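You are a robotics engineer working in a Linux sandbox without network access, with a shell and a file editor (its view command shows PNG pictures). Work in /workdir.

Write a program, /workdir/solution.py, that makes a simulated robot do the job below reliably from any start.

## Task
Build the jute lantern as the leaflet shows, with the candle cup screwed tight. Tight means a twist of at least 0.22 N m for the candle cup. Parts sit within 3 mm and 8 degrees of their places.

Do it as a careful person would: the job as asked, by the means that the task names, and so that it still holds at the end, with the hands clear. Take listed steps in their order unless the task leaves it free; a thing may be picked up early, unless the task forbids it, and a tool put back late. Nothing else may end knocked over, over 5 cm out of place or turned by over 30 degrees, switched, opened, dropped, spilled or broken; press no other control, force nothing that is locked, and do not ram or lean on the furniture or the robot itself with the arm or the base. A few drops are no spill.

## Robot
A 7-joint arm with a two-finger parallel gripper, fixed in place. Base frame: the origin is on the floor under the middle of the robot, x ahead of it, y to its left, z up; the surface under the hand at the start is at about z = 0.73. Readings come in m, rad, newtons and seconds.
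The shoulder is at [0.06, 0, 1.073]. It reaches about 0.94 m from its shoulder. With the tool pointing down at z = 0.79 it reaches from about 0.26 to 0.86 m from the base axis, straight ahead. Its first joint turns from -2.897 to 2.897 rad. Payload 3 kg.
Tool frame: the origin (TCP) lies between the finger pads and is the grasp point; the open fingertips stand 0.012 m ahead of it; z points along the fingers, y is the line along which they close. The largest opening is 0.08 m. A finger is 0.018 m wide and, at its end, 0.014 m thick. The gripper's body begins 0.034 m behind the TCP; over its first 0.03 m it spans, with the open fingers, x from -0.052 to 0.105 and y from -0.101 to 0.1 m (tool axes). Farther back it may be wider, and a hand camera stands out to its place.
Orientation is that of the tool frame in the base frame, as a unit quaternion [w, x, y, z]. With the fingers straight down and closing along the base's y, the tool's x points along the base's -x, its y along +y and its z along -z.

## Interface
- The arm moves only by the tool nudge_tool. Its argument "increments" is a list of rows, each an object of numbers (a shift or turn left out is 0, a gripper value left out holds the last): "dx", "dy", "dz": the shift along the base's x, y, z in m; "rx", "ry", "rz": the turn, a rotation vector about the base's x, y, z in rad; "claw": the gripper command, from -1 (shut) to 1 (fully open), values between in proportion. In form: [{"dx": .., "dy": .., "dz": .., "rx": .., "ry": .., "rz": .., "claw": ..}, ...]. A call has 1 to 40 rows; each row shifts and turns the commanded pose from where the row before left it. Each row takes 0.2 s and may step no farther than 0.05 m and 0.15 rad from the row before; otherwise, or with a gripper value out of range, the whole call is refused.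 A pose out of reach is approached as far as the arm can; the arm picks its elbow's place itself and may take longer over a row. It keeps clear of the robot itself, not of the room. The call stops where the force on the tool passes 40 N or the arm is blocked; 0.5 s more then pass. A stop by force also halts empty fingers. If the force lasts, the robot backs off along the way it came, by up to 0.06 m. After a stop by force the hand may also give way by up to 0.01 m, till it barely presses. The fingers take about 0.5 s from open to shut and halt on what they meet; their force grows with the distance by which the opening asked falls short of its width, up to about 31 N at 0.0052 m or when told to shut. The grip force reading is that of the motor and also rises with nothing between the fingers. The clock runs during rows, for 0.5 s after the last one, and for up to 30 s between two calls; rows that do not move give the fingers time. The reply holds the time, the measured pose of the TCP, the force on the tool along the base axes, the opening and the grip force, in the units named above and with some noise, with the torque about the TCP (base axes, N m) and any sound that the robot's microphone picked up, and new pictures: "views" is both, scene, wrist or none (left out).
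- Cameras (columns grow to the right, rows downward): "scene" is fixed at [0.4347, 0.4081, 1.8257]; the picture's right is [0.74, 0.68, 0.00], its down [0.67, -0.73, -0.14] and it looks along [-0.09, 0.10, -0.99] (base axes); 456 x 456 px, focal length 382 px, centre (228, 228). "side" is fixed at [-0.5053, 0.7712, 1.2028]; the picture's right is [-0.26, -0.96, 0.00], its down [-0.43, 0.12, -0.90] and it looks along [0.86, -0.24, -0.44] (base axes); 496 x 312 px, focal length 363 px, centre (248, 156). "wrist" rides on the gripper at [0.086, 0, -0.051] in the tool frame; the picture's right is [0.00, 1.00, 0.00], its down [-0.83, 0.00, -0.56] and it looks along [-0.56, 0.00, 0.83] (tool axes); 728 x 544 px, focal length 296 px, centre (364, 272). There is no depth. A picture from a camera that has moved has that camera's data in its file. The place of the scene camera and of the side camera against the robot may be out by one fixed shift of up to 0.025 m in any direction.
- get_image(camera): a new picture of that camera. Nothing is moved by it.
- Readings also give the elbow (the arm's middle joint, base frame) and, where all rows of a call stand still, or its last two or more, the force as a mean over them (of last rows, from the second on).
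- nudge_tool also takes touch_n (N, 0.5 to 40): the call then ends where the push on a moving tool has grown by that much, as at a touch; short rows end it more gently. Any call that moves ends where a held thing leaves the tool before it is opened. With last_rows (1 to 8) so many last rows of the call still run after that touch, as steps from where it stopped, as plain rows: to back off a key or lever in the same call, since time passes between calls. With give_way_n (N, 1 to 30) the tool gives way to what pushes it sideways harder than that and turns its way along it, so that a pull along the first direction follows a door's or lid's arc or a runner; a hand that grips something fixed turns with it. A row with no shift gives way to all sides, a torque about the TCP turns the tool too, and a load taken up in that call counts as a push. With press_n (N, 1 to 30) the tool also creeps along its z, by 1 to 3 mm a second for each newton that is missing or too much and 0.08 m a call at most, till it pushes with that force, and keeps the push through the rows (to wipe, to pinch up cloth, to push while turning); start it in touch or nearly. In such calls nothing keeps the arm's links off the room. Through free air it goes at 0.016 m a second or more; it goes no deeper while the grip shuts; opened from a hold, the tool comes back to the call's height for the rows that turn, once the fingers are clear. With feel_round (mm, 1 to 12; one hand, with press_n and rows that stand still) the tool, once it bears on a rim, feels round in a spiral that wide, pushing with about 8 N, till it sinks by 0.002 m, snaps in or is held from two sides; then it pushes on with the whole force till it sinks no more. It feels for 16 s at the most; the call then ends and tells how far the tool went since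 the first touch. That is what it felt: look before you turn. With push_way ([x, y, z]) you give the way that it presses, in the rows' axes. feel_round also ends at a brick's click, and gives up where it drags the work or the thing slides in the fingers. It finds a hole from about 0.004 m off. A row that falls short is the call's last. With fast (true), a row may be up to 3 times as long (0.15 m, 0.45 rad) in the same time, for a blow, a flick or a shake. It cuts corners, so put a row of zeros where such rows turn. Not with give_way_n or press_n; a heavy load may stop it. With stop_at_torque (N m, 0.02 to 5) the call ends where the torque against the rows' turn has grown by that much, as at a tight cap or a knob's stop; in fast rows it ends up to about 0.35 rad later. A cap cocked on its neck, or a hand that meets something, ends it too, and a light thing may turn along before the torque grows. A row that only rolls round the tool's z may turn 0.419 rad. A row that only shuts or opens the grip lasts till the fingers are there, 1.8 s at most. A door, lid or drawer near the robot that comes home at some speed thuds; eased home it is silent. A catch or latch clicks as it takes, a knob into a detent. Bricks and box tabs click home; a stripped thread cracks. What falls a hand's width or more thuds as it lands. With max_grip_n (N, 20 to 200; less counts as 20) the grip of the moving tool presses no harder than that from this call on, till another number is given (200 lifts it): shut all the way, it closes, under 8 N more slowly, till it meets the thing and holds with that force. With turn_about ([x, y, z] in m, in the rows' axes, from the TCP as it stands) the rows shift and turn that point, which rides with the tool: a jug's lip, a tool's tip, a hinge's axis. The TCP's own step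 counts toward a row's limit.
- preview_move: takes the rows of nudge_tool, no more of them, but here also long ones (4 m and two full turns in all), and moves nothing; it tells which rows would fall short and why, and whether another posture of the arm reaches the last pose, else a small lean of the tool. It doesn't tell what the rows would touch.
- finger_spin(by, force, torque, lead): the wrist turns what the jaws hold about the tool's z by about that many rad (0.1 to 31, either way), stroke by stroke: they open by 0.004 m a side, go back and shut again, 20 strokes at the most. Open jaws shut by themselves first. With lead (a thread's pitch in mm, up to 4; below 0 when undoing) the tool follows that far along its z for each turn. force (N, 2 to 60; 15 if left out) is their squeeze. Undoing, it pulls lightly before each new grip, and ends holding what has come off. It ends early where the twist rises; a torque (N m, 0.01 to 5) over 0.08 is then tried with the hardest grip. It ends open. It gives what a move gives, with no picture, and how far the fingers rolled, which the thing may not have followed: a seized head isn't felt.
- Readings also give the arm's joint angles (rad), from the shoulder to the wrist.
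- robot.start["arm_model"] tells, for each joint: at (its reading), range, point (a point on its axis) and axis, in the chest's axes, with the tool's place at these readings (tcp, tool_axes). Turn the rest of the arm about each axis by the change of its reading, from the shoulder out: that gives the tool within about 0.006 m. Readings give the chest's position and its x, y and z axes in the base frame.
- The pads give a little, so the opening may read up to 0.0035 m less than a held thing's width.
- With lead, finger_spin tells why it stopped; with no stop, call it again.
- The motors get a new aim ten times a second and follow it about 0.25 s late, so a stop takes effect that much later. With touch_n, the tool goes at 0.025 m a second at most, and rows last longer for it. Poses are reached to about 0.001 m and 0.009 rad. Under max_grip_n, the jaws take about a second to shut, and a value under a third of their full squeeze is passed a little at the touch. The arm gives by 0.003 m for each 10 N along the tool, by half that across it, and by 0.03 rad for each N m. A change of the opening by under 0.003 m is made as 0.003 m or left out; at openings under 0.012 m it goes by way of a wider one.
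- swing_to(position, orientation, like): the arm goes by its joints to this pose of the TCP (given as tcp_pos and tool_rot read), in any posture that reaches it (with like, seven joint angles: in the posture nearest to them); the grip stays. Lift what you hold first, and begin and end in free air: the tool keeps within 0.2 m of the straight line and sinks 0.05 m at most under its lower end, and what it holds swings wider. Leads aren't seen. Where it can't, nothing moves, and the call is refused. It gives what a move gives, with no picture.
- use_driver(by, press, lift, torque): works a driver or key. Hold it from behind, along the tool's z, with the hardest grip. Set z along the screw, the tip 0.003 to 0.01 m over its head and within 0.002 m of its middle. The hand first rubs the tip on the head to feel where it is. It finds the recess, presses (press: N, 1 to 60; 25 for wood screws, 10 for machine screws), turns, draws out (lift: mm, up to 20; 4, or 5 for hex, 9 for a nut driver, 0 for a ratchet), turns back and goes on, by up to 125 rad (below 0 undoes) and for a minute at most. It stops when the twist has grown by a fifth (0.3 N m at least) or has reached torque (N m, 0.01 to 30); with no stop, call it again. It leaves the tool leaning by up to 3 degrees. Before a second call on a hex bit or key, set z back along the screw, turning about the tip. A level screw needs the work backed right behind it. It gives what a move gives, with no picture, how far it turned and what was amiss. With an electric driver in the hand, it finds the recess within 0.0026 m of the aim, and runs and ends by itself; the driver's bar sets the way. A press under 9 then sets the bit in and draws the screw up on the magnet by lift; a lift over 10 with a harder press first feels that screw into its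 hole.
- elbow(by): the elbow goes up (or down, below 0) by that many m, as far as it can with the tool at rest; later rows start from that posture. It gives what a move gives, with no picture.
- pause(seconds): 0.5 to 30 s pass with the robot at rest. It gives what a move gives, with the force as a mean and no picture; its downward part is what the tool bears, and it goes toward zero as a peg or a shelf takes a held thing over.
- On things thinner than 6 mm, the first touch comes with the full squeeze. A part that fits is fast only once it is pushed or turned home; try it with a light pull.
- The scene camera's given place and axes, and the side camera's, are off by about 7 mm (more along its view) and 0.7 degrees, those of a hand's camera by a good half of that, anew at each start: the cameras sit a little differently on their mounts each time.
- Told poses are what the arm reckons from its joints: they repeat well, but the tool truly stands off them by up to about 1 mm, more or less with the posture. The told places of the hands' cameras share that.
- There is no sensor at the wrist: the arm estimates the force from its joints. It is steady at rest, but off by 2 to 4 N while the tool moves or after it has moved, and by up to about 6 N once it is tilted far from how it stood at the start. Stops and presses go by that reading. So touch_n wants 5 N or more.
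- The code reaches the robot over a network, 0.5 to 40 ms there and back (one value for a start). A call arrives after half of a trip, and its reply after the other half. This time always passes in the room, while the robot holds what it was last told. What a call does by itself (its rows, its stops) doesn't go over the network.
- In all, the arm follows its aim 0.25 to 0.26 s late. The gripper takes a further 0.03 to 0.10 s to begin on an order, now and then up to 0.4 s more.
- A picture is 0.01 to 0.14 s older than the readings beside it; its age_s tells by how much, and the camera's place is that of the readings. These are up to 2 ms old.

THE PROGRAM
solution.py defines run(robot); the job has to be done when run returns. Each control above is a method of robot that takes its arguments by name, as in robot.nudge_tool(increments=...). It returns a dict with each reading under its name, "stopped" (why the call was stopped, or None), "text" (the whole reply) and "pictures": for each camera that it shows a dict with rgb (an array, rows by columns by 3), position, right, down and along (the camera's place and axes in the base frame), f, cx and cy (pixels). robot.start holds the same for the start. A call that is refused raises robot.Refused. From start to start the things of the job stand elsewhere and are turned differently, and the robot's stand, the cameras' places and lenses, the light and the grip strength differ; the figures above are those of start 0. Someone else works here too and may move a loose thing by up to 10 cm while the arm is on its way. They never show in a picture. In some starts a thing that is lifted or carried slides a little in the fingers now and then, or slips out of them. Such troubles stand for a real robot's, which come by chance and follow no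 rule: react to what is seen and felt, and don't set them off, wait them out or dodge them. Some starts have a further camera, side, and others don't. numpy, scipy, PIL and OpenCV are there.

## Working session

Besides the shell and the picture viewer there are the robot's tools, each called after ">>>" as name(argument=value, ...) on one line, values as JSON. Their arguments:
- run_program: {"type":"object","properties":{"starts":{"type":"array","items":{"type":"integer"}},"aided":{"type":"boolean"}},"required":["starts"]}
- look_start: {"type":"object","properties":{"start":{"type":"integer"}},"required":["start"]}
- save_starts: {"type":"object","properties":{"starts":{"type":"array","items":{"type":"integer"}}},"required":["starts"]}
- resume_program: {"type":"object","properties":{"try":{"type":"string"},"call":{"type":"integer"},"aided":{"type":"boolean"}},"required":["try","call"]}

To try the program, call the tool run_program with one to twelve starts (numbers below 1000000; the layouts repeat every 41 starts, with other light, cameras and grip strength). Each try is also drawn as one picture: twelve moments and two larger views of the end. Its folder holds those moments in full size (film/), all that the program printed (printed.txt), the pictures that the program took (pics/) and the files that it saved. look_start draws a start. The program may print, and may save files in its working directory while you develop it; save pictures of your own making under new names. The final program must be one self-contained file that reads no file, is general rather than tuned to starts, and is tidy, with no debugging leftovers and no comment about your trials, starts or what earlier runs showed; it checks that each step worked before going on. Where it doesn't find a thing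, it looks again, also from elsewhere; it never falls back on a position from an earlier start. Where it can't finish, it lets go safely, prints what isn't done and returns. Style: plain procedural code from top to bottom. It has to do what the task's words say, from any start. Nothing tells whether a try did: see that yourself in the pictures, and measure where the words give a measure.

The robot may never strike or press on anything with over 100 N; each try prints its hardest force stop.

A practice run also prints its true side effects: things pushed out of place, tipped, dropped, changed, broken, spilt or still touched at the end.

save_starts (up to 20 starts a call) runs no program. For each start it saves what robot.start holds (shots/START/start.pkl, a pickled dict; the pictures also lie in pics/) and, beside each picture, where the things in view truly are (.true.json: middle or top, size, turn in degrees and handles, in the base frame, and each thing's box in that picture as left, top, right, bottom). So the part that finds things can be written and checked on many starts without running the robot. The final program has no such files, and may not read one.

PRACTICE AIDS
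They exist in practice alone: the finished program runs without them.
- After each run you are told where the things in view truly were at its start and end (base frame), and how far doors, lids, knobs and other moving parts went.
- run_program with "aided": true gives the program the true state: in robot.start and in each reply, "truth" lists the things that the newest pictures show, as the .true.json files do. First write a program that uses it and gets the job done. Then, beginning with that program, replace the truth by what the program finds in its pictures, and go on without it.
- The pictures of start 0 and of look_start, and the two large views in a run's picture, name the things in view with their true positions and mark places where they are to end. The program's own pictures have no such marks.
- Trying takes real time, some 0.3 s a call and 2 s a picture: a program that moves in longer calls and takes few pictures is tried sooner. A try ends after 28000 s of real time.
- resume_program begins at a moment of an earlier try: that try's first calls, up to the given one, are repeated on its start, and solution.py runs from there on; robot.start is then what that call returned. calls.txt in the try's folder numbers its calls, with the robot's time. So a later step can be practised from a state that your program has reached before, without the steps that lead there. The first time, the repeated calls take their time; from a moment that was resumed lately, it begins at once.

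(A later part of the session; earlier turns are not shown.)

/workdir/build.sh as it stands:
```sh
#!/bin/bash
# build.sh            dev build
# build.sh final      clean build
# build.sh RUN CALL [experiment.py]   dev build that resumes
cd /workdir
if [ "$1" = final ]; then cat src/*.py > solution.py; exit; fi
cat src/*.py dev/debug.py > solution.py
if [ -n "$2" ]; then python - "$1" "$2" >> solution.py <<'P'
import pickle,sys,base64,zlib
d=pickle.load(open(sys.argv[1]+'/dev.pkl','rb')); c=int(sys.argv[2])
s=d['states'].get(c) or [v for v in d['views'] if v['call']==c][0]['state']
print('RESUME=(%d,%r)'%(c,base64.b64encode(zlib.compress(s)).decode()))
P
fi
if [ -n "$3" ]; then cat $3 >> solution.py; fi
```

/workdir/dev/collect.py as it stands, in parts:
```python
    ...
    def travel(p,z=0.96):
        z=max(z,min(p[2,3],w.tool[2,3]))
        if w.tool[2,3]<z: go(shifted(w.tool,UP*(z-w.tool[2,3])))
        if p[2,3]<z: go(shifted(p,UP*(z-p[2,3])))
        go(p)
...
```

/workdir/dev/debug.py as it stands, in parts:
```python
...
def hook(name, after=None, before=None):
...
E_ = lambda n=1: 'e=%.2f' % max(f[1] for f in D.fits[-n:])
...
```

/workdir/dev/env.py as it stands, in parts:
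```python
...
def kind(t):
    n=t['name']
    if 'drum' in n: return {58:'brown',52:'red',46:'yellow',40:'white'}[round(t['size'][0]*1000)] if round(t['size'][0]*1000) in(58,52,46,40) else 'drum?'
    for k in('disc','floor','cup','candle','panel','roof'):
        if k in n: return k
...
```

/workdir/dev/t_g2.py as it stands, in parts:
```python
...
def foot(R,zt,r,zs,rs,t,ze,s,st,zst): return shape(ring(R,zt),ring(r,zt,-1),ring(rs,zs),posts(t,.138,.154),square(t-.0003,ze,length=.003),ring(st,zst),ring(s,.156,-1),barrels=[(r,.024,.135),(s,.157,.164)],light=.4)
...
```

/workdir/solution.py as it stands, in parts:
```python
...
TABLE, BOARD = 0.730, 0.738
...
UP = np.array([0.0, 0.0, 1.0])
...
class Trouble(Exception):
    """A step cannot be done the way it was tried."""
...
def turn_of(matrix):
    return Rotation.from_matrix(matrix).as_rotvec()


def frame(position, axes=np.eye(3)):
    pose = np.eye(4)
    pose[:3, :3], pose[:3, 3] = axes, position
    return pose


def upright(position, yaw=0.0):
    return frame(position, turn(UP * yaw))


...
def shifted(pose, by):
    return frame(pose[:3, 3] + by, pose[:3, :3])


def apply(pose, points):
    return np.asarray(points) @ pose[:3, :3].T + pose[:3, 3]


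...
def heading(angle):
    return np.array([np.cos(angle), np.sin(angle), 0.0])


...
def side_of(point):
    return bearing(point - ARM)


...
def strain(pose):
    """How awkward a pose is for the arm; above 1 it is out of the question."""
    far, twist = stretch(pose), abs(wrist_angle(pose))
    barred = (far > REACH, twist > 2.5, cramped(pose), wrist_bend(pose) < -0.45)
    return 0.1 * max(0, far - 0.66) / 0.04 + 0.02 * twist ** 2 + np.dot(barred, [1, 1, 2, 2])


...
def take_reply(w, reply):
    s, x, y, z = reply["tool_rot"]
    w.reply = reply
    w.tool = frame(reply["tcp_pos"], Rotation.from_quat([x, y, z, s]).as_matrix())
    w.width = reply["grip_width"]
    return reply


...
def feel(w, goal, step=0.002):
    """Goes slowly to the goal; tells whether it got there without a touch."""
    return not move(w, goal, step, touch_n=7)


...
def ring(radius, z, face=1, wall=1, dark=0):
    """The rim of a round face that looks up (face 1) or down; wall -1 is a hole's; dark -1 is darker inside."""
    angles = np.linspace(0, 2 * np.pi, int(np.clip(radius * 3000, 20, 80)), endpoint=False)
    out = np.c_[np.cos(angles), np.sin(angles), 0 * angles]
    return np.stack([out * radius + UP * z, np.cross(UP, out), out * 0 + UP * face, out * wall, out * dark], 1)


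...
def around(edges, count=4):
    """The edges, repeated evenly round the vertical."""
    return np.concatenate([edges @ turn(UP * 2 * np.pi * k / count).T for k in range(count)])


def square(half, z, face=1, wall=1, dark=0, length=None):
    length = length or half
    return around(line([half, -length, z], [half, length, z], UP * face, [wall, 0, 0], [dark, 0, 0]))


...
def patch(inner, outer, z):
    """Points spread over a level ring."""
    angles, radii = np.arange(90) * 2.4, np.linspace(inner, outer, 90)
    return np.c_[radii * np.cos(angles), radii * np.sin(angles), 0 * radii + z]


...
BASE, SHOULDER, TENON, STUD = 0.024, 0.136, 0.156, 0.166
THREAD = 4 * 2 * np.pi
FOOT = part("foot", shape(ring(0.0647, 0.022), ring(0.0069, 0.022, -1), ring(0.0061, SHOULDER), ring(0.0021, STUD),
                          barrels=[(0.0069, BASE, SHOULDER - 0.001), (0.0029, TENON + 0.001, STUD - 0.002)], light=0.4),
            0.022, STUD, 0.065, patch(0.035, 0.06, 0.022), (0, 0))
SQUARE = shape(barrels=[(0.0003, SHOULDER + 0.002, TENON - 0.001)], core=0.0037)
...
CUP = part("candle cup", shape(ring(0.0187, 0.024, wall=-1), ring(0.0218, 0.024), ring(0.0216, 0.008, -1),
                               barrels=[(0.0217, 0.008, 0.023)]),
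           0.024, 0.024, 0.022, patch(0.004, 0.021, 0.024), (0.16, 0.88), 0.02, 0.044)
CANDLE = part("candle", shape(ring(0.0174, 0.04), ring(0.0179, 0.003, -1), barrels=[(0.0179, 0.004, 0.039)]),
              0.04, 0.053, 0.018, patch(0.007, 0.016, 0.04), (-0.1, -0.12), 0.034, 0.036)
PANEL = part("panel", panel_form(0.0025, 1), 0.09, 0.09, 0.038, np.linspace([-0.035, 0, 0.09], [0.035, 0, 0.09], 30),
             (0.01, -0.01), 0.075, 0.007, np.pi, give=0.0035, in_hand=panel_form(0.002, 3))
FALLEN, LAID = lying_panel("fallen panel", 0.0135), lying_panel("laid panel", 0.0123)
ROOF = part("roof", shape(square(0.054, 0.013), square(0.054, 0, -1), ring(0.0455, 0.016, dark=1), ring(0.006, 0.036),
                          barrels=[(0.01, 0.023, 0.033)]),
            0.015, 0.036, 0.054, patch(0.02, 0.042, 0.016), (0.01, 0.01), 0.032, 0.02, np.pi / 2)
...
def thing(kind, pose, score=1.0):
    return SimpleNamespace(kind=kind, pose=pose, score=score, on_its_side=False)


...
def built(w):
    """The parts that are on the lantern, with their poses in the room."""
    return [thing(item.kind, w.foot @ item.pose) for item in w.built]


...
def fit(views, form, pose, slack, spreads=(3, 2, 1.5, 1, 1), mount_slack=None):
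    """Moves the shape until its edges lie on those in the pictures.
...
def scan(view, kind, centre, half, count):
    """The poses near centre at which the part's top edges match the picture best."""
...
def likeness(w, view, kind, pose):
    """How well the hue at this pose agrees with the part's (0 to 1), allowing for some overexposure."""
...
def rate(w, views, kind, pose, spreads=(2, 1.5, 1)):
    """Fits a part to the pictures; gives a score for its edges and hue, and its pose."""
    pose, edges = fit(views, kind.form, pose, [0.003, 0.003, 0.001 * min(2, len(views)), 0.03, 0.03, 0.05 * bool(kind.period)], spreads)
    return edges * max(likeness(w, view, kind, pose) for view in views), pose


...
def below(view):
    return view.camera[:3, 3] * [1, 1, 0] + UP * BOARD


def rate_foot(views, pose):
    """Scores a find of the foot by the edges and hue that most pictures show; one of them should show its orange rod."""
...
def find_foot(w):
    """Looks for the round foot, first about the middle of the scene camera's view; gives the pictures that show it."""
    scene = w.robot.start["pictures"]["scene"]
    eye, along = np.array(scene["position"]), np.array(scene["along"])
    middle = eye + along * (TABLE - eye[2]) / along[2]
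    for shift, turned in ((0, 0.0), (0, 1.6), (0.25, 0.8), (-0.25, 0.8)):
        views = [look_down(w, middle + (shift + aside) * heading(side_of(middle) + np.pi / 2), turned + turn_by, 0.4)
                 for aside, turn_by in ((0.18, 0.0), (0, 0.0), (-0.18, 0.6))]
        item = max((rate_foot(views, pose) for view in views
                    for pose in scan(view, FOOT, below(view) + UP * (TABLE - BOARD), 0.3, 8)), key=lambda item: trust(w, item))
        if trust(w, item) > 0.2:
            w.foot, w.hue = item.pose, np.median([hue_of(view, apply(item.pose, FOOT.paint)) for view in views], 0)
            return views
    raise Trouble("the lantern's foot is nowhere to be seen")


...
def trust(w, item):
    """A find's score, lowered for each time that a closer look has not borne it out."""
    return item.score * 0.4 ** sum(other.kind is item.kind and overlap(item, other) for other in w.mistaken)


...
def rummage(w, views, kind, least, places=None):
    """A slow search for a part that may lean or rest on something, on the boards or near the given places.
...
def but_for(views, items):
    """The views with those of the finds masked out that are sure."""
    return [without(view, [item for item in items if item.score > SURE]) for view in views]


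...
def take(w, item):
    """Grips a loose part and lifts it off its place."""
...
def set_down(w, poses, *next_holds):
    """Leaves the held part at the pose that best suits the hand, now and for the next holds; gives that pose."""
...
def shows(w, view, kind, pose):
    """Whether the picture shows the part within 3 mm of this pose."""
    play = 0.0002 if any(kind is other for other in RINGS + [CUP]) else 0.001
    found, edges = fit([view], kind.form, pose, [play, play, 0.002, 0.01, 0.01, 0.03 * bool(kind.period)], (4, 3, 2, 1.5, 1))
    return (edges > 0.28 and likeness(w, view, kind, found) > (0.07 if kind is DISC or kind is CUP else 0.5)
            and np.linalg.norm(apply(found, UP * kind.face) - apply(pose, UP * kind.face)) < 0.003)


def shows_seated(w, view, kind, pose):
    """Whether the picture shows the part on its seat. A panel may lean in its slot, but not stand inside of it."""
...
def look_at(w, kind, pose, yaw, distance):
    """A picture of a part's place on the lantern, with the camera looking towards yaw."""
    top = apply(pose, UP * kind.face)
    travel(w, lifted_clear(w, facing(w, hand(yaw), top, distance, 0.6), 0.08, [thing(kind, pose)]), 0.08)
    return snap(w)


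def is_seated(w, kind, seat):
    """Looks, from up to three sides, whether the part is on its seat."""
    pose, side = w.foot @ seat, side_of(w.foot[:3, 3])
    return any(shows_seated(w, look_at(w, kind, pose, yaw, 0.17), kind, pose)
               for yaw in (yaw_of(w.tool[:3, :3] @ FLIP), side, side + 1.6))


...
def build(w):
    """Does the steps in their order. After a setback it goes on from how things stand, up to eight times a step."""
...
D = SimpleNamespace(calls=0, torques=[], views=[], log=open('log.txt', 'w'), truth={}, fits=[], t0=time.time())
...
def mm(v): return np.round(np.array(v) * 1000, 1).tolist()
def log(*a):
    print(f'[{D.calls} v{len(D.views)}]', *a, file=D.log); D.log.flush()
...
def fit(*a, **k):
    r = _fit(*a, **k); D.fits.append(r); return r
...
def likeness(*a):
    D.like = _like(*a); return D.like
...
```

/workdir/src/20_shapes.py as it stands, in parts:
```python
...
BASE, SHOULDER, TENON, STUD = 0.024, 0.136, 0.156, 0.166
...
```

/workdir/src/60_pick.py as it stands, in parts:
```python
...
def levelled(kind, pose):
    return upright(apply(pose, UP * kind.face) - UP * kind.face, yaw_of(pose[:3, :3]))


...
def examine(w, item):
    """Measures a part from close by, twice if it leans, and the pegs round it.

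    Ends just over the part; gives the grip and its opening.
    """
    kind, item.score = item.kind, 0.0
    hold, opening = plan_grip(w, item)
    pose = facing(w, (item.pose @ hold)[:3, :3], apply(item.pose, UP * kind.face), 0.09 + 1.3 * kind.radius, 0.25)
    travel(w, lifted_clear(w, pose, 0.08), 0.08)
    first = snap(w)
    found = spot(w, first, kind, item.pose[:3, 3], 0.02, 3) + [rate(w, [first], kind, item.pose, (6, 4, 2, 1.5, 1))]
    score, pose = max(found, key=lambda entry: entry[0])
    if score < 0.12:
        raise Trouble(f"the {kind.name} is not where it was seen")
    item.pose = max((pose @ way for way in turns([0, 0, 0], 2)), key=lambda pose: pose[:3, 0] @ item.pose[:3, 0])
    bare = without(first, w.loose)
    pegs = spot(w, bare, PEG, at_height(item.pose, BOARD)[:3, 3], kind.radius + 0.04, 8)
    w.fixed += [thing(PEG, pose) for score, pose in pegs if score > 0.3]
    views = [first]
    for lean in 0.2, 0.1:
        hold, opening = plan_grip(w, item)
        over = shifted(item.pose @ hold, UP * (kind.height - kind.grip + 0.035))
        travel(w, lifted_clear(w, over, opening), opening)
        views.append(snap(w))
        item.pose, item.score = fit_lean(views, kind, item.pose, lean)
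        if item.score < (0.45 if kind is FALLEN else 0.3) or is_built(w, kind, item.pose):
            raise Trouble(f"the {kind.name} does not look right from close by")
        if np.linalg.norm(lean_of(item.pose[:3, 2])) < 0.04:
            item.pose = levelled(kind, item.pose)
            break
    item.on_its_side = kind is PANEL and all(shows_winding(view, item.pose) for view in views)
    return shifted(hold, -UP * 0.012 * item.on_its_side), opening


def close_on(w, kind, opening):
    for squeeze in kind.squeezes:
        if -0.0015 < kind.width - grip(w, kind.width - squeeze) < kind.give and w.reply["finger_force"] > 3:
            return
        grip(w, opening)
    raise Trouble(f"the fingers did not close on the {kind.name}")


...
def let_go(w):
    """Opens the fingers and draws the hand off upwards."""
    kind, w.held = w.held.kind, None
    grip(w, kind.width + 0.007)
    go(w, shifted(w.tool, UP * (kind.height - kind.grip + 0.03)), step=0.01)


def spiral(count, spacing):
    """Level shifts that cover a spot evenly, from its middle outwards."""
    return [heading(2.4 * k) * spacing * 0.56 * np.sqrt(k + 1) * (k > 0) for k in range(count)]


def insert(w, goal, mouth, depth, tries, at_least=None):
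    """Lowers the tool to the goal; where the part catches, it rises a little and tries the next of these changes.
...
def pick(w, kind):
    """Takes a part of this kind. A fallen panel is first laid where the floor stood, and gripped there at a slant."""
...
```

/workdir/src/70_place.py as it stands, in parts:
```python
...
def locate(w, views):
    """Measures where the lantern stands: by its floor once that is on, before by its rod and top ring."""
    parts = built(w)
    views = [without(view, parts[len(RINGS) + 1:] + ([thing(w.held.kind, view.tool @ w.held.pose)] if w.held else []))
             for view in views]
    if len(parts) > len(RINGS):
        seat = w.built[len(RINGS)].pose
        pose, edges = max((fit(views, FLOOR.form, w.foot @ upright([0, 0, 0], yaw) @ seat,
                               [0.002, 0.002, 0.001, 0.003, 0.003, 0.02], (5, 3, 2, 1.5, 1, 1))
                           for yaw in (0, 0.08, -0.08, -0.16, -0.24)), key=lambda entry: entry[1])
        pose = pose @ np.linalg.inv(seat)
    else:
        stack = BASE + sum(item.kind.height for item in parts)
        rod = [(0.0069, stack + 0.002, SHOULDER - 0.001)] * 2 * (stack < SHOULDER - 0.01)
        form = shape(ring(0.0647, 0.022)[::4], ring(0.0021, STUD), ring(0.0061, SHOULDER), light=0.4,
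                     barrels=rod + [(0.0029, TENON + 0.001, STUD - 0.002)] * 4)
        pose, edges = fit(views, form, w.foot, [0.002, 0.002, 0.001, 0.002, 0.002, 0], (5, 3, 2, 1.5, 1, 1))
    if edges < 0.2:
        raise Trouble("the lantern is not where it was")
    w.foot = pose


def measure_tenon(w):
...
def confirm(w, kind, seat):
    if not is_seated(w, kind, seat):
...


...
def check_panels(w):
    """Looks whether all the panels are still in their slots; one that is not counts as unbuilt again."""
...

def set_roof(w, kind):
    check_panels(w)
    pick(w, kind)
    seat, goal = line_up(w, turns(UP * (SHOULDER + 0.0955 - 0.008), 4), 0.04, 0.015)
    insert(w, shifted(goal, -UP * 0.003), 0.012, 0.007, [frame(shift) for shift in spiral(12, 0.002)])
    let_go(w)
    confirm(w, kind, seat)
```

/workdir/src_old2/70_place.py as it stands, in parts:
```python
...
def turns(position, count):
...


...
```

```bash
cd /workdir && python - <<'E'
def rep(f,a,b):
    s=open(f).read(); assert s.count(a)==1,(f,a); open(f,'w').write(s.replace(a,b))
P='src/60_pick.py'
rep(P,'''    """Measures a part from close by, twice if it leans, and the pegs round it.
''','''    """Measures a part from close by, again if it leans, and the pegs round it.
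''')
rep(P,"    for lean in 0.2, 0.1:\n","    for lean in 0.2, 0.1, 0.1:\n")
rep(P,'''            raise Trouble(f"the {kind.name} does not look right from close by")
''','''            raise Trouble(f"the {kind.name} does not look right from close by")
        if fit(views[-1:], kind.form, item.pose, [0.001] * 3 + [0.01] * 3, (1.5, 1))[1] < 0.5 * item.score:
            raise Trouble(f"the {kind.name} has been moved")
''')
rep(P,'''            item.pose = levelled(kind, item.pose)
            break
''','''            item.pose = levelled(kind, item.pose)
            break
        if len(views) > 2 and strain(item.pose @ hold) < 1:
            break
''')
Q='src/70_place.py'
rep(Q,'''    """Measures where the lantern stands: by its floor once that is on, before by its rod and top ring."""
''','''    """Measures where the lantern stands: by its floor once that is on, before by its foot and rod.

    The roof in the hand leaves little of the floor in sight, so then only a clear shift is believed.
    """
''')
rep(Q,'''        raise Trouble("the lantern is not where it was")
    w.foot = pose
''','''        raise Trouble("the lantern is not where it was")
    if not (w.held and w.held.kind is ROOF and np.linalg.norm(apply(pose - w.foot, UP * TENON)) < 0.004):
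        w.foot = pose
''')
rep(Q,'''    insert(w, shifted(goal, -UP * 0.003), 0.012, 0.007, [frame(shift) for shift in spiral(12, 0.002)])
''','''    insert(w, shifted(goal, -UP * 0.003), 0.012, 0.007, [frame(shift) for shift in spiral(12, 0.002)])
    for _ in range(3):
        if np.hypot(*(w.tool - goal)[:2, 3]) > 0.0004:
            feel(w, goal, 0.0005)
''')
rep(Q,'''def set_roof(w, kind):
''','''def set_roof(w, kind):
    """Lowers the roof over the panels and, as it has some play there, brings it to the middle."""
''')
E
./build.sh final; awk 'length>120{print FNR": "$0}' solution.py
```

```text
108:     forearm = np.arccos(arm[2] / far) + np.arccos(min(1, (far ** 2 + 0.393 ** 2 - 0.327 ** 2) / (2 * far * 0.393))) + 0.21
176:     return bool(w.reply["stopped"]) or np.linalg.norm(miss[:3, 3]) > 0.007 or np.linalg.norm(turn_of(miss[:3, :3])) > 0.07
294:                  around(np.concatenate(ends)), ring(0.0139, 0.02), square(0.0044, 0.02, wall=-1, dark=-1, length=0.0035))
312: FLOOR = part("floor", floor_form(), RIM, 0.02, 0.052, patch(0.017, 0.033, 0.008), (0.01, 0.03), 0.0215, 0.028, np.pi / 2)
518:     slope = gaussian_filter1d(colours, 2 * blur, axis=1, order=1) * 3 * blur / np.linalg.norm(mean, axis=2, keepdims=True)
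600:     return (np.cross(one, other) * base).sum(1) / np.linalg.norm(np.c_[np.cross(one, base), np.cross(other, base)], axis=1)
684:     pose, edges = fit(views, kind.form, pose, [0.003, 0.003, 0.001 * min(2, len(views)), 0.03, 0.03, 0.05 * bool(kind.period)], spreads)
690:     found = [rate(w, [view], kind, pose) for pose in scan(view, kind, centre, half, count) if likeness(w, view, kind, pose) > 0.1]
699:         poses.append(frame(point * [1, 1, 0] + UP * (TABLE + height) - 0.03 * heading(yaw) - axes @ w.mount[:3, 3], axes))
710:     """Scores a find of the foot by the edges and hue that most pictures show; one of them should show its orange rod."""
730:                     for pose in scan(view, FOOT, below(view) + UP * (TABLE - BOARD), 0.3, 8)), key=lambda item: trust(w, item))
764:     w.foot, _ = fit(views[3:], kind.form, w.foot, [0.003, 0.003, 0.0005, 0, 0, 0], (5, 3, 2, 1.5, 1, 1), [0.002] * 3 + [0.004] * 3)
773:     points = points[(points[:, 2] > TABLE + 0.04) & (points[:, 2] < TABLE + 0.3) & ((points - w.foot[:3, 3]) @ w.depth > 0.1)]
829:     return any(item.kind is kind and np.linalg.norm(apply(item.pose, UP * kind.face) - top) < 0.025 for item in built(w))
855:             items += [thing(FALLEN, item.pose, trust(w, item)) for item in rummage(w, but_for(views, items), FALLEN, 0.45)]
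920:     """The best way to hold a part, upright if there is room and reach: the tool's pose in its frame, and the opening."""
1175:     w.foot = max((fit(views, SQUARE, w.foot @ upright([0, 0, 0], yaw), [0.0002, 0.0002, 0.0002, 0, 0, 0.1], (2, 1.5, 1, 1))
1208:     found, edges = fit([view], kind.form, pose, [play, play, 0.002, 0.01, 0.01, 0.03 * bool(kind.period)], (4, 3, 2, 1.5, 1))
1244:     return [item for item in rummage(w, views, kind, 0.42, places) if all(shows(w, view, kind, item.pose) for view in views)]
1302:             reply = take_reply(w, w.robot.finger_spin(by=min(6.3, THREAD + 0.1 - w.spun), force=20, torque=0.2, lead=1.0))
1394:         if item.kind is PANEL and not (shows_seated(w, view, PANEL, w.foot @ item.pose) or is_seated(w, PANEL, item.pose)):
1415:          + [("fit", FLOOR, fit_floor), ("put on", CUP, set_cup), ("tighten", CUP, tighten_cup), ("put in", CANDLE, set_candle)]
```

```bash
cd /workdir && python - <<'E'
import glob
def rep(a,b):
    fs=[f for f in glob.glob('src/*.py') if a in open(f).read()]
    assert len(fs)==1,a
    s=open(fs[0]).read(); assert s.count(a)==1,a; open(fs[0],'w').write(s.replace(a,b))
rep('''    forearm = np.arccos(arm[2] / far) + np.arccos(min(1, (far ** 2 + 0.393 ** 2 - 0.327 ** 2) / (2 * far * 0.393))) + 0.21
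''','''    at_wrist = np.arccos(min(1, (far ** 2 + 0.393 ** 2 - 0.327 ** 2) / (2 * far * 0.393)))
    forearm = np.arccos(arm[2] / far) + at_wrist + 0.21
''')
rep('''    return bool(w.reply["stopped"]) or np.linalg.norm(miss[:3, 3]) > 0.007 or np.linalg.norm(turn_of(miss[:3, :3])) > 0.07
''','''    short = np.linalg.norm(miss[:3, 3]) > 0.007 or np.linalg.norm(turn_of(miss[:3, :3])) > 0.07
    return bool(w.reply["stopped"]) or short
''')
rep('''                 around(np.concatenate(ends)), ring(0.0139, 0.02), square(0.0044, 0.02, wall=-1, dark=-1, length=0.0035))
''','''                 around(np.concatenate(ends)), ring(0.0139, 0.02),
                 square(0.0044, 0.02, wall=-1, dark=-1, length=0.0035))
''')
rep('''patch(0.017, 0.033, 0.008), (0.01, 0.03), 0.0215, 0.028, np.pi / 2)''','''patch(0.017, 0.033, 0.008), (0.01, 0.03),
             0.0215, 0.028, np.pi / 2)''')
rep('''    slope = gaussian_filter1d(colours, 2 * blur, axis=1, order=1) * 3 * blur / np.linalg.norm(mean, axis=2, keepdims=True)
''','''    level = np.linalg.norm(mean, axis=2, keepdims=True)
    slope = gaussian_filter1d(colours, 2 * blur, axis=1, order=1) * 3 * blur / level
''')
rep('''    return (np.cross(one, other) * base).sum(1) / np.linalg.norm(np.c_[np.cross(one, base), np.cross(other, base)], axis=1)
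''','''    leverage = np.linalg.norm(np.c_[np.cross(one, base), np.cross(other, base)], axis=1)
    return (np.cross(one, other) * base).sum(1) / leverage
''')
rep('''    pose, edges = fit(views, kind.form, pose, [0.003, 0.003, 0.001 * min(2, len(views)), 0.03, 0.03, 0.05 * bool(kind.period)], spreads)
''','''    slack = [0.003, 0.003, 0.001 * min(2, len(views)), 0.03, 0.03, 0.05 * bool(kind.period)]
    pose, edges = fit(views, kind.form, pose, slack, spreads)
''')
rep('''    found = [rate(w, [view], kind, pose) for pose in scan(view, kind, centre, half, count) if likeness(w, view, kind, pose) > 0.1]
''','''    found = [rate(w, [view], kind, pose) for pose in scan(view, kind, centre, half, count)
             if likeness(w, view, kind, pose) > 0.1]
''')
rep('''        poses.append(frame(point * [1, 1, 0] + UP * (TABLE + height) - 0.03 * heading(yaw) - axes @ w.mount[:3, 3], axes))
''','''        eye = point * [1, 1, 0] + UP * (TABLE + height) - 0.03 * heading(yaw)
        poses.append(frame(eye - axes @ w.mount[:3, 3], axes))
''')
rep('''"""Scores a find of the foot by the edges and hue that most pictures show; one of them should show its orange rod."""''',
    '''"""Scores a find of the foot by the edges and hue that most pictures show; one should show its orange rod."""''')
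rep('''        item = max((rate_foot(views, pose) for view in views
                    for pose in scan(view, FOOT, below(view) + UP * (TABLE - BOARD), 0.3, 8)), key=lambda item: trust(w, item))
''','''        poses = [pose for view in views for pose in scan(view, FOOT, below(view) + UP * (TABLE - BOARD), 0.3, 8)]
        item = max((rate_foot(views, pose) for pose in poses), key=lambda item: trust(w, item))
''')
rep('''(5, 3, 2, 1.5, 1, 1), [0.002] * 3 + [0.004] * 3)''','''(5, 3, 2, 1.5, 1, 1),
                    mount_slack=[0.002] * 3 + [0.004] * 3)''')
rep('''    points = points[(points[:, 2] > TABLE + 0.04) & (points[:, 2] < TABLE + 0.3) & ((points - w.foot[:3, 3]) @ w.depth > 0.1)]
''','''    behind = (points - w.foot[:3, 3]) @ w.depth > 0.1
    points = points[behind & (points[:, 2] > TABLE + 0.04) & (points[:, 2] < TABLE + 0.3)]
''')
rep('''    return any(item.kind is kind and np.linalg.norm(apply(item.pose, UP * kind.face) - top) < 0.025 for item in built(w))
''','''    return any(item.kind is kind and np.linalg.norm(apply(item.pose, UP * kind.face) - top) < 0.025
               for item in built(w))
''')
rep('''            items += [thing(FALLEN, item.pose, trust(w, item)) for item in rummage(w, but_for(views, items), FALLEN, 0.45)]
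''','''            fallen = rummage(w, but_for(views, items), FALLEN, 0.45)
            items += [thing(FALLEN, item.pose, trust(w, item)) for item in fallen]
''')
rep('''"""The best way to hold a part, upright if there is room and reach: the tool's pose in its frame, and the opening."""''',
    '''"""The best grip on a part, upright if there is room and reach: the tool's pose in its frame, and the opening."""''')
rep('''    w.foot = max((fit(views, SQUARE, w.foot @ upright([0, 0, 0], yaw), [0.0002, 0.0002, 0.0002, 0, 0, 0.1], (2, 1.5, 1, 1))
''','''    w.foot = max((fit(views, SQUARE, w.foot @ upright([0, 0, 0], yaw), [0.0002] * 3 + [0, 0, 0.1], (2, 1.5, 1, 1))
''')
rep('''    found, edges = fit([view], kind.form, pose, [play, play, 0.002, 0.01, 0.01, 0.03 * bool(kind.period)], (4, 3, 2, 1.5, 1))
''','''    slack = [play, play, 0.002, 0.01, 0.01, 0.03 * bool(kind.period)]
    found, edges = fit([view], kind.form, pose, slack, (4, 3, 2, 1.5, 1))
''')
rep('''    return [item for item in rummage(w, views, kind, 0.42, places) if all(shows(w, view, kind, item.pose) for view in views)]
''','''    return [item for item in rummage(w, views, kind, 0.42, places)
            if all(shows(w, view, kind, item.pose) for view in views)]
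''')
rep('''            reply = take_reply(w, w.robot.finger_spin(by=min(6.3, THREAD + 0.1 - w.spun), force=20, torque=0.2, lead=1.0))
''','''            angle = min(6.3, THREAD + 0.1 - w.spun)
            reply = take_reply(w, w.robot.finger_spin(by=angle, force=20, torque=0.2, lead=1.0))
''')
rep('''        if item.kind is PANEL and not (shows_seated(w, view, PANEL, w.foot @ item.pose) or is_seated(w, PANEL, item.pose)):
''','''        doubtful = item.kind is PANEL and not shows_seated(w, view, PANEL, w.foot @ item.pose)
        if doubtful and not is_seated(w, PANEL, item.pose):
''')
rep('''("tighten", CUP, tighten_cup), ("put in", CANDLE, set_candle)]
         + [("slot in", PANEL, set_panel)] * 4''','''("tighten", CUP, tighten_cup)]
         + [("put in", CANDLE, set_candle)] + [("slot in", PANEL, set_panel)] * 4''')
E
./build.sh final; awk 'length>120{print FNR": "$0}' solution.py; python -c "import solution"; grep -E "===== 16|EXTRA|END" runs/066_start{51,93}/log.txt
cat > dev/roofy.py <<'E'

def experiment(w):
    global line_up
    _lu = line_up
    def report(seat):
        pose, side = w.foot @ seat, side_of(w.foot[:3, 3])
        vs = [look_at(w, ROOF, pose, side + t, 0.17) for t in (0, 1.6)]
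        p, e = fit(vs, ROOF.form, pose, [.002] * 3 + [.01, .01, .03], (8, 6, 4, 3, 2, 1.5, 1))
        log('ROOF rel', mm(apply(p, UP * .018) - apply(pose, UP * .018)), round(e, 2), [(t['name'][-5:], t['centre'], t['tilt']) for t in D.truth if t['name'][-4:] in ('roof', 'loor')])
    for n in range(4):
        if n >= 2:
            def line_up(w, *a):
                global line_up
                line_up = _lu
                seat, goal = _lu(w, *a)
                return seat, shifted(goal, heading(n * 2.0) * 0.0045)
        build(w)
        seat = w.built[-1].pose; report(seat)
        if n < 3:
            w.built.pop(); take(w, thing(ROOF, w.foot @ seat)); set_down(w, [w.held.home]); w.loose = [thing(ROOF, w.taken[-2].pose)]
E

```

```text
runs/066_start51/log.txt:[491 v135] EXTRA before
runs/066_start51/log.txt:[501 v140] ===== 16 roof
runs/066_start51/log.txt:[529 v147] EXTRA after
runs/066_start51/log.txt:[540 v152] END
runs/066_start93/log.txt:[560 v152] EXTRA before
runs/066_start93/log.txt:[570 v157] ===== 16 roof
runs/066_start93/log.txt:[598 v164] EXTRA after
runs/066_start93/log.txt:[609 v169] END
```

```bash
cd /workdir && sed -i 's/w.loose = \[thing(ROOF, w.taken\[-2\].pose)\]/w.loose = [thing(ROOF, homes(w, ROOF)[-1])]/' dev/roofy.py && ./build.sh runs/066_start51 501 dev/roofy.py
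```

```text
(no output)
```

>>> resume_program(try="066_start51", call=501, aided=true)

```text
start 51: the program ran to its end; ended at 1361 s after 252 calls; force stops 0; side effects: none; picture: runs/067_start51/film.png
truly, at the start (base frame, m): wound drum middle [0.562, 0.463, 0.749], turned 30.0 degrees; walnut disc middle [0.456, 0.644, 0.743], turned -101.0 degrees; wound drum middle [0.506, 0.559, 0.749], turned 71.0 degrees; walnut disc middle [0.383, 0.564, 0.743], turned 83.0 degrees; wound drum middle [0.556, 0.364, 0.748], turned 39.0 degrees; walnut disc middle [0.421, 0.425, 0.743], turned 150.0 degrees; wound drum middle [0.485, 0.455, 0.747], turned -90.0 degrees; slotted lantern floor middle [0.386, 0.012, 0.748], turned -96.0 degrees; battery candle middle [0.529, 0.036, 0.764], turned -160.0 degrees; wound shade panel middle [0.569, -0.018, 0.783], turned -96.0 degrees; wound shade panel middle [0.618, -0.023, 0.783], turned -96.0 degrees; wound shade panel middle [0.554, -0.157, 0.783], turned -96.0 degrees; wound shade panel middle [0.603, -0.162, 0.783], turned -96.0 degrees; lantern roof middle [0.388, -0.115, 0.756], turned 86.0 degrees; candle cup middle [0.49, -0.182, 0.75], turned 53.0 degrees; lantern foot middle [0.515, 0.22, 0.813], turned -90.0 degrees
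truly, at the end (base frame, m): wound drum middle [0.515, 0.219, 0.765], turned -51.0 degrees; walnut disc middle [0.515, 0.219, 0.781], turned -136.0 degrees; wound drum middle [0.515, 0.219, 0.797], turned 35.0 degrees; walnut disc middle [0.515, 0.219, 0.843], turned 46.0 degrees; wound drum middle [0.516, 0.22, 0.828], turned 15.0 degrees; walnut disc middle [0.515, 0.219, 0.813], turned 150.0 degrees; wound drum middle [0.515, 0.219, 0.857], turned -127.0 degrees; slotted lantern floor middle [0.516, 0.219, 0.876], turned -105.0 degrees; battery candle middle [0.515, 0.22, 0.924], turned -176.0 degrees; wound shade panel middle [0.557, 0.208, 0.917], turned -105.0 degrees; wound shade panel middle [0.475, 0.231, 0.917], turned -105.0 degrees; wound shade panel middle [0.527, 0.259, 0.917], turned -15.0 degrees; wound shade panel middle [0.504, 0.178, 0.917], turned 164.0 degrees; lantern roof middle [0.517, 0.218, 0.97], turned 77.0 degrees; candle cup middle [0.515, 0.219, 0.898], turned -104.0 degrees; lantern foot middle [0.515, 0.219, 0.813], turned -104.0 degrees
Setback: the roof is not where it was seen.
Setback: the roof is not on its seat.
```

```bash
cd /workdir && grep -vE "examine|take e|check_grip" runs/067_start51/log.txt | cut -c1-200
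```

```text
[501 v0] ===== 16 roof
[504 v1] check_panels views 1 [np.float64(0.44), np.float64(0.35), np.float64(0.41), np.float64(0.2)]
[521 v6] locate e=0.49 top [515.1, 219.4, 885.7] moved [0.0, 0.0, 0.0] yaw -15.5 lean [0. 0.]
[525 v6]   stop  [0.5161, 0.2189, 0.9848] [-1.1, -0.8, 1.5] 0.019
[525 v6] insert calls 2 off [0.2, 0.4, 2.9] F [-1.1, -0.8, 1.5]
[532 v7] is_seated True roof views 1 like 1.00 e=0.47 off [0.5, 1.4, -0.5] err [-0.9, -1.6, 1.2] yaw 0.5 t=942 real=1601
[538 v9] ROOF rel [0.8, 1.3, -0.5] 0.46 [('floor', [0.516, 0.219, 0.876], 0), (' roof', [0.516, 0.221, 0.97], 0)]
[552 v12]   stop  [0.3856, -0.1149, 0.77] [-0.4, 0.4, -0.9] 0.019
[554 v12] set_down [386.9, -114.6, 738.0] F [-0.3, -1.0, -1.3] j [-0.1  0.1 -0.2  2.9  0.2  0.1 -0.4]
[554 v12] ===== 16 roof
[558 v13] check_panels views 1 [np.float64(0.44), np.float64(0.37), np.float64(0.41), np.float64(0.16)]
[575 v18] locate e=0.52 top [515.1, 219.4, 885.7] moved [0.0, 0.0, 0.0] yaw -15.5 lean [0. 0.]
[579 v18]   stop  [0.5157, 0.22, 0.985] [-0.5, -0.9, 0.1] 0.019
[579 v18] insert calls 2 off [0.5, 0.6, 3.4] F [-0.5, -0.9, 0.1]
[586 v19] is_seated True roof views 1 like 1.00 e=0.52 off [-0.4, -0.3, -0.5] err [0.1, 0.4, 1.2] yaw 0.5 t=1026 real=1697
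[592 v21] ROOF rel [-0.2, -0.2, -0.8] 0.46 [('floor', [0.516, 0.219, 0.876], 0), (' roof', [0.515, 0.219, 0.97], 0)]
[606 v24]   stop  [0.3852, -0.114, 0.7703] [0.1, -1.8, -0.2] 0.019
[608 v24] set_down [385.1, -114.8, 738.0] F [-0.8, -1.1, -0.5] j [ 0.1  0.1 -0.3  2.9  0.3  0.2 -0.5]
[608 v24] ===== 16 roof
[612 v25] check_panels views 1 [np.float64(0.44), np.float64(0.36), np.float64(0.44), np.float64(0.13)]
[615 v26] TROUBLE in take the roof is not where it was seen last fit 0.07
[620 v27] find_lantern_again [515.3, 219.6, 730.0]
[620 v27] ===== 16 roof
[622 v28] check_panels views 1 [np.float64(0.47), np.float64(0.38), np.float64(0.47), np.float64(0.14)]
[658 v40] rummage roof 0.53@[439.5, -72.3, 738.9] lean 0 .
[675 v45] locate e=0.46 top [515.3, 219.6, 886.0] moved [0.0, 0.0, 0.0] yaw -15.0 lean [0. 0.]
[679 v45]   stop  [0.5134, 0.2153, 0.9856] [-1.0, -1.1, 1.8] 0.0187
[679 v45] insert calls 2 off [-0.1, -0.3, 2.7] F [-1.0, -1.1, 1.8]
[688 v48] is_seated False roof views 3 like 1.00 e=0.46 off [-2.6, -3.7, -1.6] err [1.3, 4.6, 1.5] yaw 0.0 t=1265 real=1987
[693 v49] find_lantern_again [515.3, 219.5, 730.0]
[695 v50] is_seated True roof views 1 like 1.00 e=0.41 off [-1.4, -1.5, -1.8] err [1.3, 4.5, 1.5] yaw 1.2 t=1274 real=1994
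[700 v52] ROOF rel [-2.3, -4.4, -0.9] 0.5 [('floor', [0.516, 0.219, 0.876], 0), (' roof', [0.514, 0.215, 0.97], 0)]
[714 v55]   stop  [0.4388, -0.0717, 0.7705] [-1.5, -0.1, 0.0] 0.019
[716 v55] set_down [439.0, -72.2, 738.0] F [-0.9, -0.6, -1.2] j [ 0.6  0.2 -0.6  2.7  0.6  0.3 -2.1]
[716 v55] ===== 16 roof
[720 v56] check_panels views 1 [np.float64(0.38), np.float64(0.36), np.float64(0.3), np.float64(0.18)]
[737 v61] locate e=0.50 top [515.3, 219.5, 886.0] moved [0.0, 0.0, 0.0] yaw -13.8 lean [0. 0.]
[741 v61]   stop  [0.5196, 0.2178, 0.985] [-1.4, -0.2, 2.8] 0.0187
[741 v61] insert calls 2 off [-0.5, 0.5, 2.8] F [-1.4, -0.2, 2.8]
[748 v62] is_seated True roof views 1 like 1.00 e=0.48 off [0.2, -1.1, -0.3] err [-1.7, 1.5, 1.5] yaw -0.8 t=1355 real=2117
[753 v64] ROOF rel [1.3, -1.5, -0.5] 0.53 [('floor', [0.516, 0.219, 0.876], 0), (' roof', [0.517, 0.218, 0.97], 0)]
```

```bash
cd /workdir && python - <<'E'
Q='src/70_place.py'
s=open(Q).read()
i=s.index('def set_roof(w, kind):')
s=s[:i]+'''def leave_at(w, goal):
    """Eases the tool onto the goal, correcting what the arm misses it by, and lets go there."""
    for _ in range(3):
        if np.hypot(*(w.tool - goal)[:2, 3]) > 0.0004:
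            feel(w, goal, 0.0005)
    let_go(w)


def roof_offset(w, place):
    """How far the roof lies beside its place, measured from two sides."""
    views = [look_at(w, ROOF, place, side_of(place[:3, 3]) + turn_by, 0.17) for turn_by in (0, 1.6)]
    pose, edges = fit(views, ROOF.form, place, [0.002] * 3 + [0.01, 0.01, 0.03], (8, 6, 4, 3, 2, 1.5, 1))
    if edges < 0.28:
        raise Trouble("the roof is not on its seat")
    return apply(pose - place, UP * ROOF.face) * [1, 1, 0]


def set_roof(w, kind):
    """Lowers the roof over the panels. It has play there, so it is shifted by its knob until it lies in the middle."""
    check_panels(w)
    pick(w, kind)
    seat, goal = line_up(w, turns(UP * (SHOULDER + 0.0875), 4), 0.04, 0.015)
    insert(w, shifted(goal, -UP * 0.003), 0.012, 0.007, [frame(shift) for shift in spiral(12, 0.002)])
    held, opening = w.held, kind.width + 0.016
    leave_at(w, goal)
    for _ in range(3):
        offset = roof_offset(w, w.foot @ seat)
        if np.linalg.norm(offset) < 0.0013:
            break
        travel(w, shifted(goal, UP * 0.03), opening)
        feel(w, goal)
        close_on(w, kind, opening)
        w.held, goal = held, shifted(goal, -offset)
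        leave_at(w, goal)
    confirm(w, kind, seat)
'''
open(Q,'w').write(s)
E
cat >> dev/debug.py <<'E'
hook('roof_offset', lambda w, r, b, p: f"{mm(r)} {E_()} {[(t['name'][-5:], t['centre']) for t in D.truth if t['name'][-4:] in ('roof', 'loor')]}")
E
sed -i 's/if n >= 2:/if n >= 1:/' dev/roofy.py; ./build.sh runs/066_start51 501 dev/roofy.py
```

```text
(no output)
```

>>> resume_program(try="066_start51", call=501, aided=true)

```text
start 51: the program ran to its end; ended at 1332 s after 287 calls; force stops 0; side effects: none; picture: runs/068_start51/film.png
truly, at the start (base frame, m): wound drum middle [0.562, 0.463, 0.749], turned 30.0 degrees; walnut disc middle [0.456, 0.644, 0.743], turned -101.0 degrees; wound drum middle [0.506, 0.559, 0.749], turned 71.0 degrees; walnut disc middle [0.383, 0.564, 0.743], turned 83.0 degrees; wound drum middle [0.556, 0.364, 0.748], turned 39.0 degrees; walnut disc middle [0.421, 0.425, 0.743], turned 150.0 degrees; wound drum middle [0.485, 0.455, 0.747], turned -90.0 degrees; slotted lantern floor middle [0.386, 0.012, 0.748], turned -96.0 degrees; battery candle middle [0.529, 0.036, 0.764], turned -160.0 degrees; wound shade panel middle [0.569, -0.018, 0.783], turned -96.0 degrees; wound shade panel middle [0.618, -0.023, 0.783], turned -96.0 degrees; wound shade panel middle [0.554, -0.157, 0.783], turned -96.0 degrees; wound shade panel middle [0.603, -0.162, 0.783], turned -96.0 degrees; lantern roof middle [0.388, -0.115, 0.756], turned 86.0 degrees; candle cup middle [0.49, -0.182, 0.75], turned 53.0 degrees; lantern foot middle [0.515, 0.22, 0.813], turned -90.0 degrees
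truly, at the end (base frame, m): wound drum middle [0.515, 0.219, 0.765], turned -51.0 degrees; walnut disc middle [0.515, 0.219, 0.781], turned -136.0 degrees; wound drum middle [0.515, 0.219, 0.797], turned 35.0 degrees; walnut disc middle [0.515, 0.219, 0.843], turned 46.0 degrees; wound drum middle [0.516, 0.22, 0.828], turned 15.0 degrees; walnut disc middle [0.515, 0.219, 0.813], turned 150.0 degrees; wound drum middle [0.515, 0.219, 0.857], turned -127.0 degrees; slotted lantern floor middle [0.516, 0.219, 0.876], turned -105.0 degrees; battery candle middle [0.515, 0.22, 0.924], turned -176.0 degrees; wound shade panel middle [0.557, 0.208, 0.917], turned -105.0 degrees; wound shade panel middle [0.474, 0.231, 0.917], turned -105.0 degrees; wound shade panel middle [0.527, 0.261, 0.917], turned -15.0 degrees; wound shade panel middle [0.504, 0.178, 0.917], turned 165.0 degrees; lantern roof middle [0.515, 0.219, 0.97], turned 164.0 degrees; lantern foot middle [0.515, 0.219, 0.813], turned -104.0 degrees; leaflet middle [0.778, 0.184, 0.863], turned -91.0 degrees
```

```bash
cd /workdir && grep -E "roof_offset|ROOF|TROUBLE|is_seated|HEARD|SHORT" runs/068_start51/log.txt | cut -c1-160;  ./build.sh runs/066_start93 570 dev/roofy.py
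```

```text
[536 v8] roof_offset [-0.3, -0.1, -0.0] e=0.47 [('floor', [0.516, 0.219, 0.876]), (' roof', [0.515, 0.22, 0.97])]
[538 v9] is_seated True roof views 1 like 1.00 e=0.47 off [-0.1, -0.3, -0.5] err [0.1, -0.6, 1.2] yaw 0.5 t=949 real=69
[544 v11] ROOF rel [-0.3, -0.1, -0.6] 0.45 [('floor', [0.516, 0.219, 0.876], 0), (' roof', [0.515, 0.22, 0.97], 0)]
[596 v22] roof_offset [-1.0, 4.2, -0.0] e=0.46 [('floor', [0.516, 0.219, 0.876]), (' roof', [0.514, 0.224, 0.97])]
[609 v24] roof_offset [-0.7, 0.5, -0.0] e=0.47 [('floor', [0.516, 0.219, 0.876]), (' roof', [0.515, 0.22, 0.97])]
[611 v25] is_seated True roof views 1 like 1.00 e=0.47 off [-0.6, 0.3, -0.4] err [0.1, -0.6, 1.2] yaw 0.5 t=1062 real=213
[617 v27] ROOF rel [-0.6, 0.6, -0.5] 0.46 [('floor', [0.516, 0.219, 0.876], 0), (' roof', [0.515, 0.22, 0.97], 0)]
[666 v38] roof_offset [-3.5, -3.1, -0.0] e=0.48 [('floor', [0.516, 0.219, 0.876]), (' roof', [0.512, 0.217, 0.97])]
[680 v40] roof_offset [1.0, 0.9, -0.0] e=0.45 [('floor', [0.516, 0.219, 0.876]), (' roof', [0.517, 0.22, 0.97])]
[694 v42] roof_offset [-0.4, -0.5, -0.0] e=0.45 [('floor', [0.516, 0.219, 0.876]), (' roof', [0.515, 0.219, 0.97])]
[696 v43] is_seated True roof views 1 like 1.00 e=0.47 off [-0.0, -0.9, -0.3] err [0.1, 0.4, 1.2] yaw 0.5 t=1193 real=373
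[702 v45] ROOF rel [-0.2, -0.4, -0.4] 0.46 [('floor', [0.516, 0.219, 0.876], 0), (' roof', [0.515, 0.219, 0.97], 0)]
[752 v56] roof_offset [2.2, 0.1, -0.0] e=0.47 [('floor', [0.516, 0.219, 0.876]), (' roof', [0.518, 0.22, 0.97])]
[766 v58] roof_offset [2.1, 1.4, -0.0] e=0.46 [('floor', [0.516, 0.219, 0.876]), (' roof', [0.517, 0.221, 0.97])]
[780 v60] roof_offset [-0.0, -0.7, -0.0] e=0.45 [('floor', [0.516, 0.219, 0.876]), (' roof', [0.515, 0.219, 0.97])]
[782 v61] is_seated True roof views 1 like 1.00 e=0.48 off [-0.0, -0.9, -0.3] err [0.1, 0.4, 1.2] yaw 0.5 t=1323 real=536
[788 v63] ROOF rel [-0.0, -0.4, -0.5] 0.45 [('floor', [0.516, 0.219, 0.876], 0), (' roof', [0.515, 0.219, 0.97], 0)]
```

>>> resume_program(try="066_start93", call=570, aided=true)

```text
start 93: the program ran to its end; ended at 1498 s after 250 calls; force stops 0; side effects: none; picture: runs/069_start93/film.png
truly, at the start (base frame, m): wound drum middle [0.425, 0.375, 0.749], turned 41.0 degrees; walnut disc middle [0.345, 0.625, 0.743], turned -17.0 degrees; wound drum middle [0.46, 0.635, 0.749], turned 126.0 degrees; walnut disc middle [0.33, 0.541, 0.743], turned 141.0 degrees; wound drum middle [0.61, 0.603, 0.745], turned 76.0 degrees; walnut disc middle [0.43, 0.54, 0.743], turned 130.0 degrees; wound drum middle [0.42, 0.477, 0.747], turned 67.0 degrees; slotted lantern floor middle [0.316, -0.033, 0.748], turned 97.0 degrees; battery candle middle [0.48, -0.102, 0.764], turned 61.0 degrees; wound shade panel middle [0.514, 0.007, 0.783], turned -87.0 degrees; wound shade panel middle [0.564, 0.01, 0.783], turned -87.0 degrees; wound shade panel middle [0.523, -0.132, 0.783], turned -87.0 degrees; wound shade panel middle [0.573, -0.129, 0.783], turned -87.0 degrees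; lantern roof middle [0.333, -0.192, 0.756], turned 97.0 degrees; candle cup middle [0.456, 0.029, 0.75], turned -7.0 degrees; drum board middle [0.437, 0.514, 0.737], turned -88.0 degrees
truly, at the end (base frame, m): wound drum middle [0.465, 0.219, 0.765], turned 2.0 degrees; walnut disc middle [0.465, 0.22, 0.843], turned -55.0 degrees; wound drum middle [0.465, 0.219, 0.797], turned 85.0 degrees; walnut disc middle [0.465, 0.219, 0.781], turned 112.0 degrees; wound drum middle [0.465, 0.22, 0.828], turned -68.0 degrees; walnut disc middle [0.465, 0.22, 0.813], turned 96.0 degrees; wound drum middle [0.465, 0.22, 0.857], turned 28.0 degrees; slotted lantern floor middle [0.465, 0.22, 0.876], turned 161.0 degrees; battery candle middle [0.465, 0.22, 0.924], turned 132.0 degrees; wound shade panel middle [0.506, 0.206, 0.917], turned -109.0 degrees; wound shade panel middle [0.451, 0.179, 0.917], turned 161.0 degrees; wound shade panel middle [0.479, 0.261, 0.917], turned -19.0 degrees; wound shade panel middle [0.424, 0.234, 0.917], turned -109.0 degrees; lantern roof middle [0.465, 0.221, 0.97], turned 161.0 degrees; candle cup middle [0.465, 0.22, 0.898], turned -170.0 degrees; lantern foot middle [0.465, 0.22, 0.813], turned -107.0 degrees
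```

```bash
cd /workdir && grep -E "roof_offset|ROOF|TROUBLE|is_seated|HEARD|SHORT" runs/069_start93/log.txt | cut -c1-160
```

```text
[604 v8] roof_offset [0.8, 0.2, 0.0] e=0.53 [('floor', [0.465, 0.22, 0.876]), (' roof', [0.466, 0.22, 0.97])]
[606 v9] is_seated True roof views 1 like 1.00 e=0.56 off [0.7, -0.1, 0.3] err [-0.7, -0.9, 2.2] yaw -0.3 t=1143 real=1608
[612 v11] ROOF rel [0.6, 0.3, -0.0] 0.52 [('floor', [0.465, 0.22, 0.876], 0), (' roof', [0.466, 0.22, 0.97], 0)]
[660 v22] roof_offset [-1.4, 3.4, 0.0] e=0.47 [('floor', [0.465, 0.22, 0.876]), (' roof', [0.464, 0.224, 0.97])]
[671 v24] roof_offset [-0.0, -0.8, -0.0] e=0.56 [('floor', [0.465, 0.22, 0.876]), (' roof', [0.465, 0.219, 0.97])]
[673 v25] is_seated True roof views 1 like 0.99 e=0.63 off [0.1, -1.4, 0.6] err [0.3, 0.1, 2.2] yaw -0.3 t=1253 real=1741
[679 v27] ROOF rel [0.1, -0.9, -0.1] 0.55 [('floor', [0.465, 0.22, 0.876], 0), (' roof', [0.465, 0.219, 0.97], 0)]
[728 v38] roof_offset [-2.6, -2.0, -0.0] e=0.55 [('floor', [0.465, 0.22, 0.876]), (' roof', [0.463, 0.218, 0.97])]
[739 v40] roof_offset [-0.0, 0.0, 0.0] e=0.56 [('floor', [0.465, 0.22, 0.876]), (' roof', [0.465, 0.22, 0.97])]
[741 v41] is_seated True roof views 1 like 0.99 e=0.61 off [0.3, -0.3, 0.1] err [0.3, -0.9, 2.2] yaw 0.7 t=1365 real=1878
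[747 v43] ROOF rel [-0.1, 0.1, 0.2] 0.55 [('floor', [0.465, 0.22, 0.876], 0), (' roof', [0.465, 0.22, 0.97], 0)]
[799 v54] roof_offset [5.3, -1.8, 0.0] e=0.53 [('floor', [0.465, 0.22, 0.876]), (' roof', [0.471, 0.218, 0.97])]
[812 v56] roof_offset [-0.1, 0.5, 0.0] e=0.54 [('floor', [0.465, 0.22, 0.876]), (' roof', [0.465, 0.221, 0.97])]
[814 v57] is_seated True roof views 1 like 1.00 e=0.52 off [0.1, 0.2, 0.3] err [0.3, -1.9, 2.2] yaw -0.3 t=1489 real=2039
[820 v59] ROOF rel [-0.1, 0.5, -0.0] 0.53 [('floor', [0.465, 0.22, 0.876], 0), (' roof', [0.465, 0.221, 0.97], 0)]
```

```bash
cd /workdir && ./build.sh final && python -c "import solution" && awk 'length>120{print FNR": "$0}' solution.py; md5sum solution.py; rm -rf src_old7 && cp -r src src_old7
```

```text
8642332d57df0dc60acbb9e9c4fe4f9b  solution.py
```

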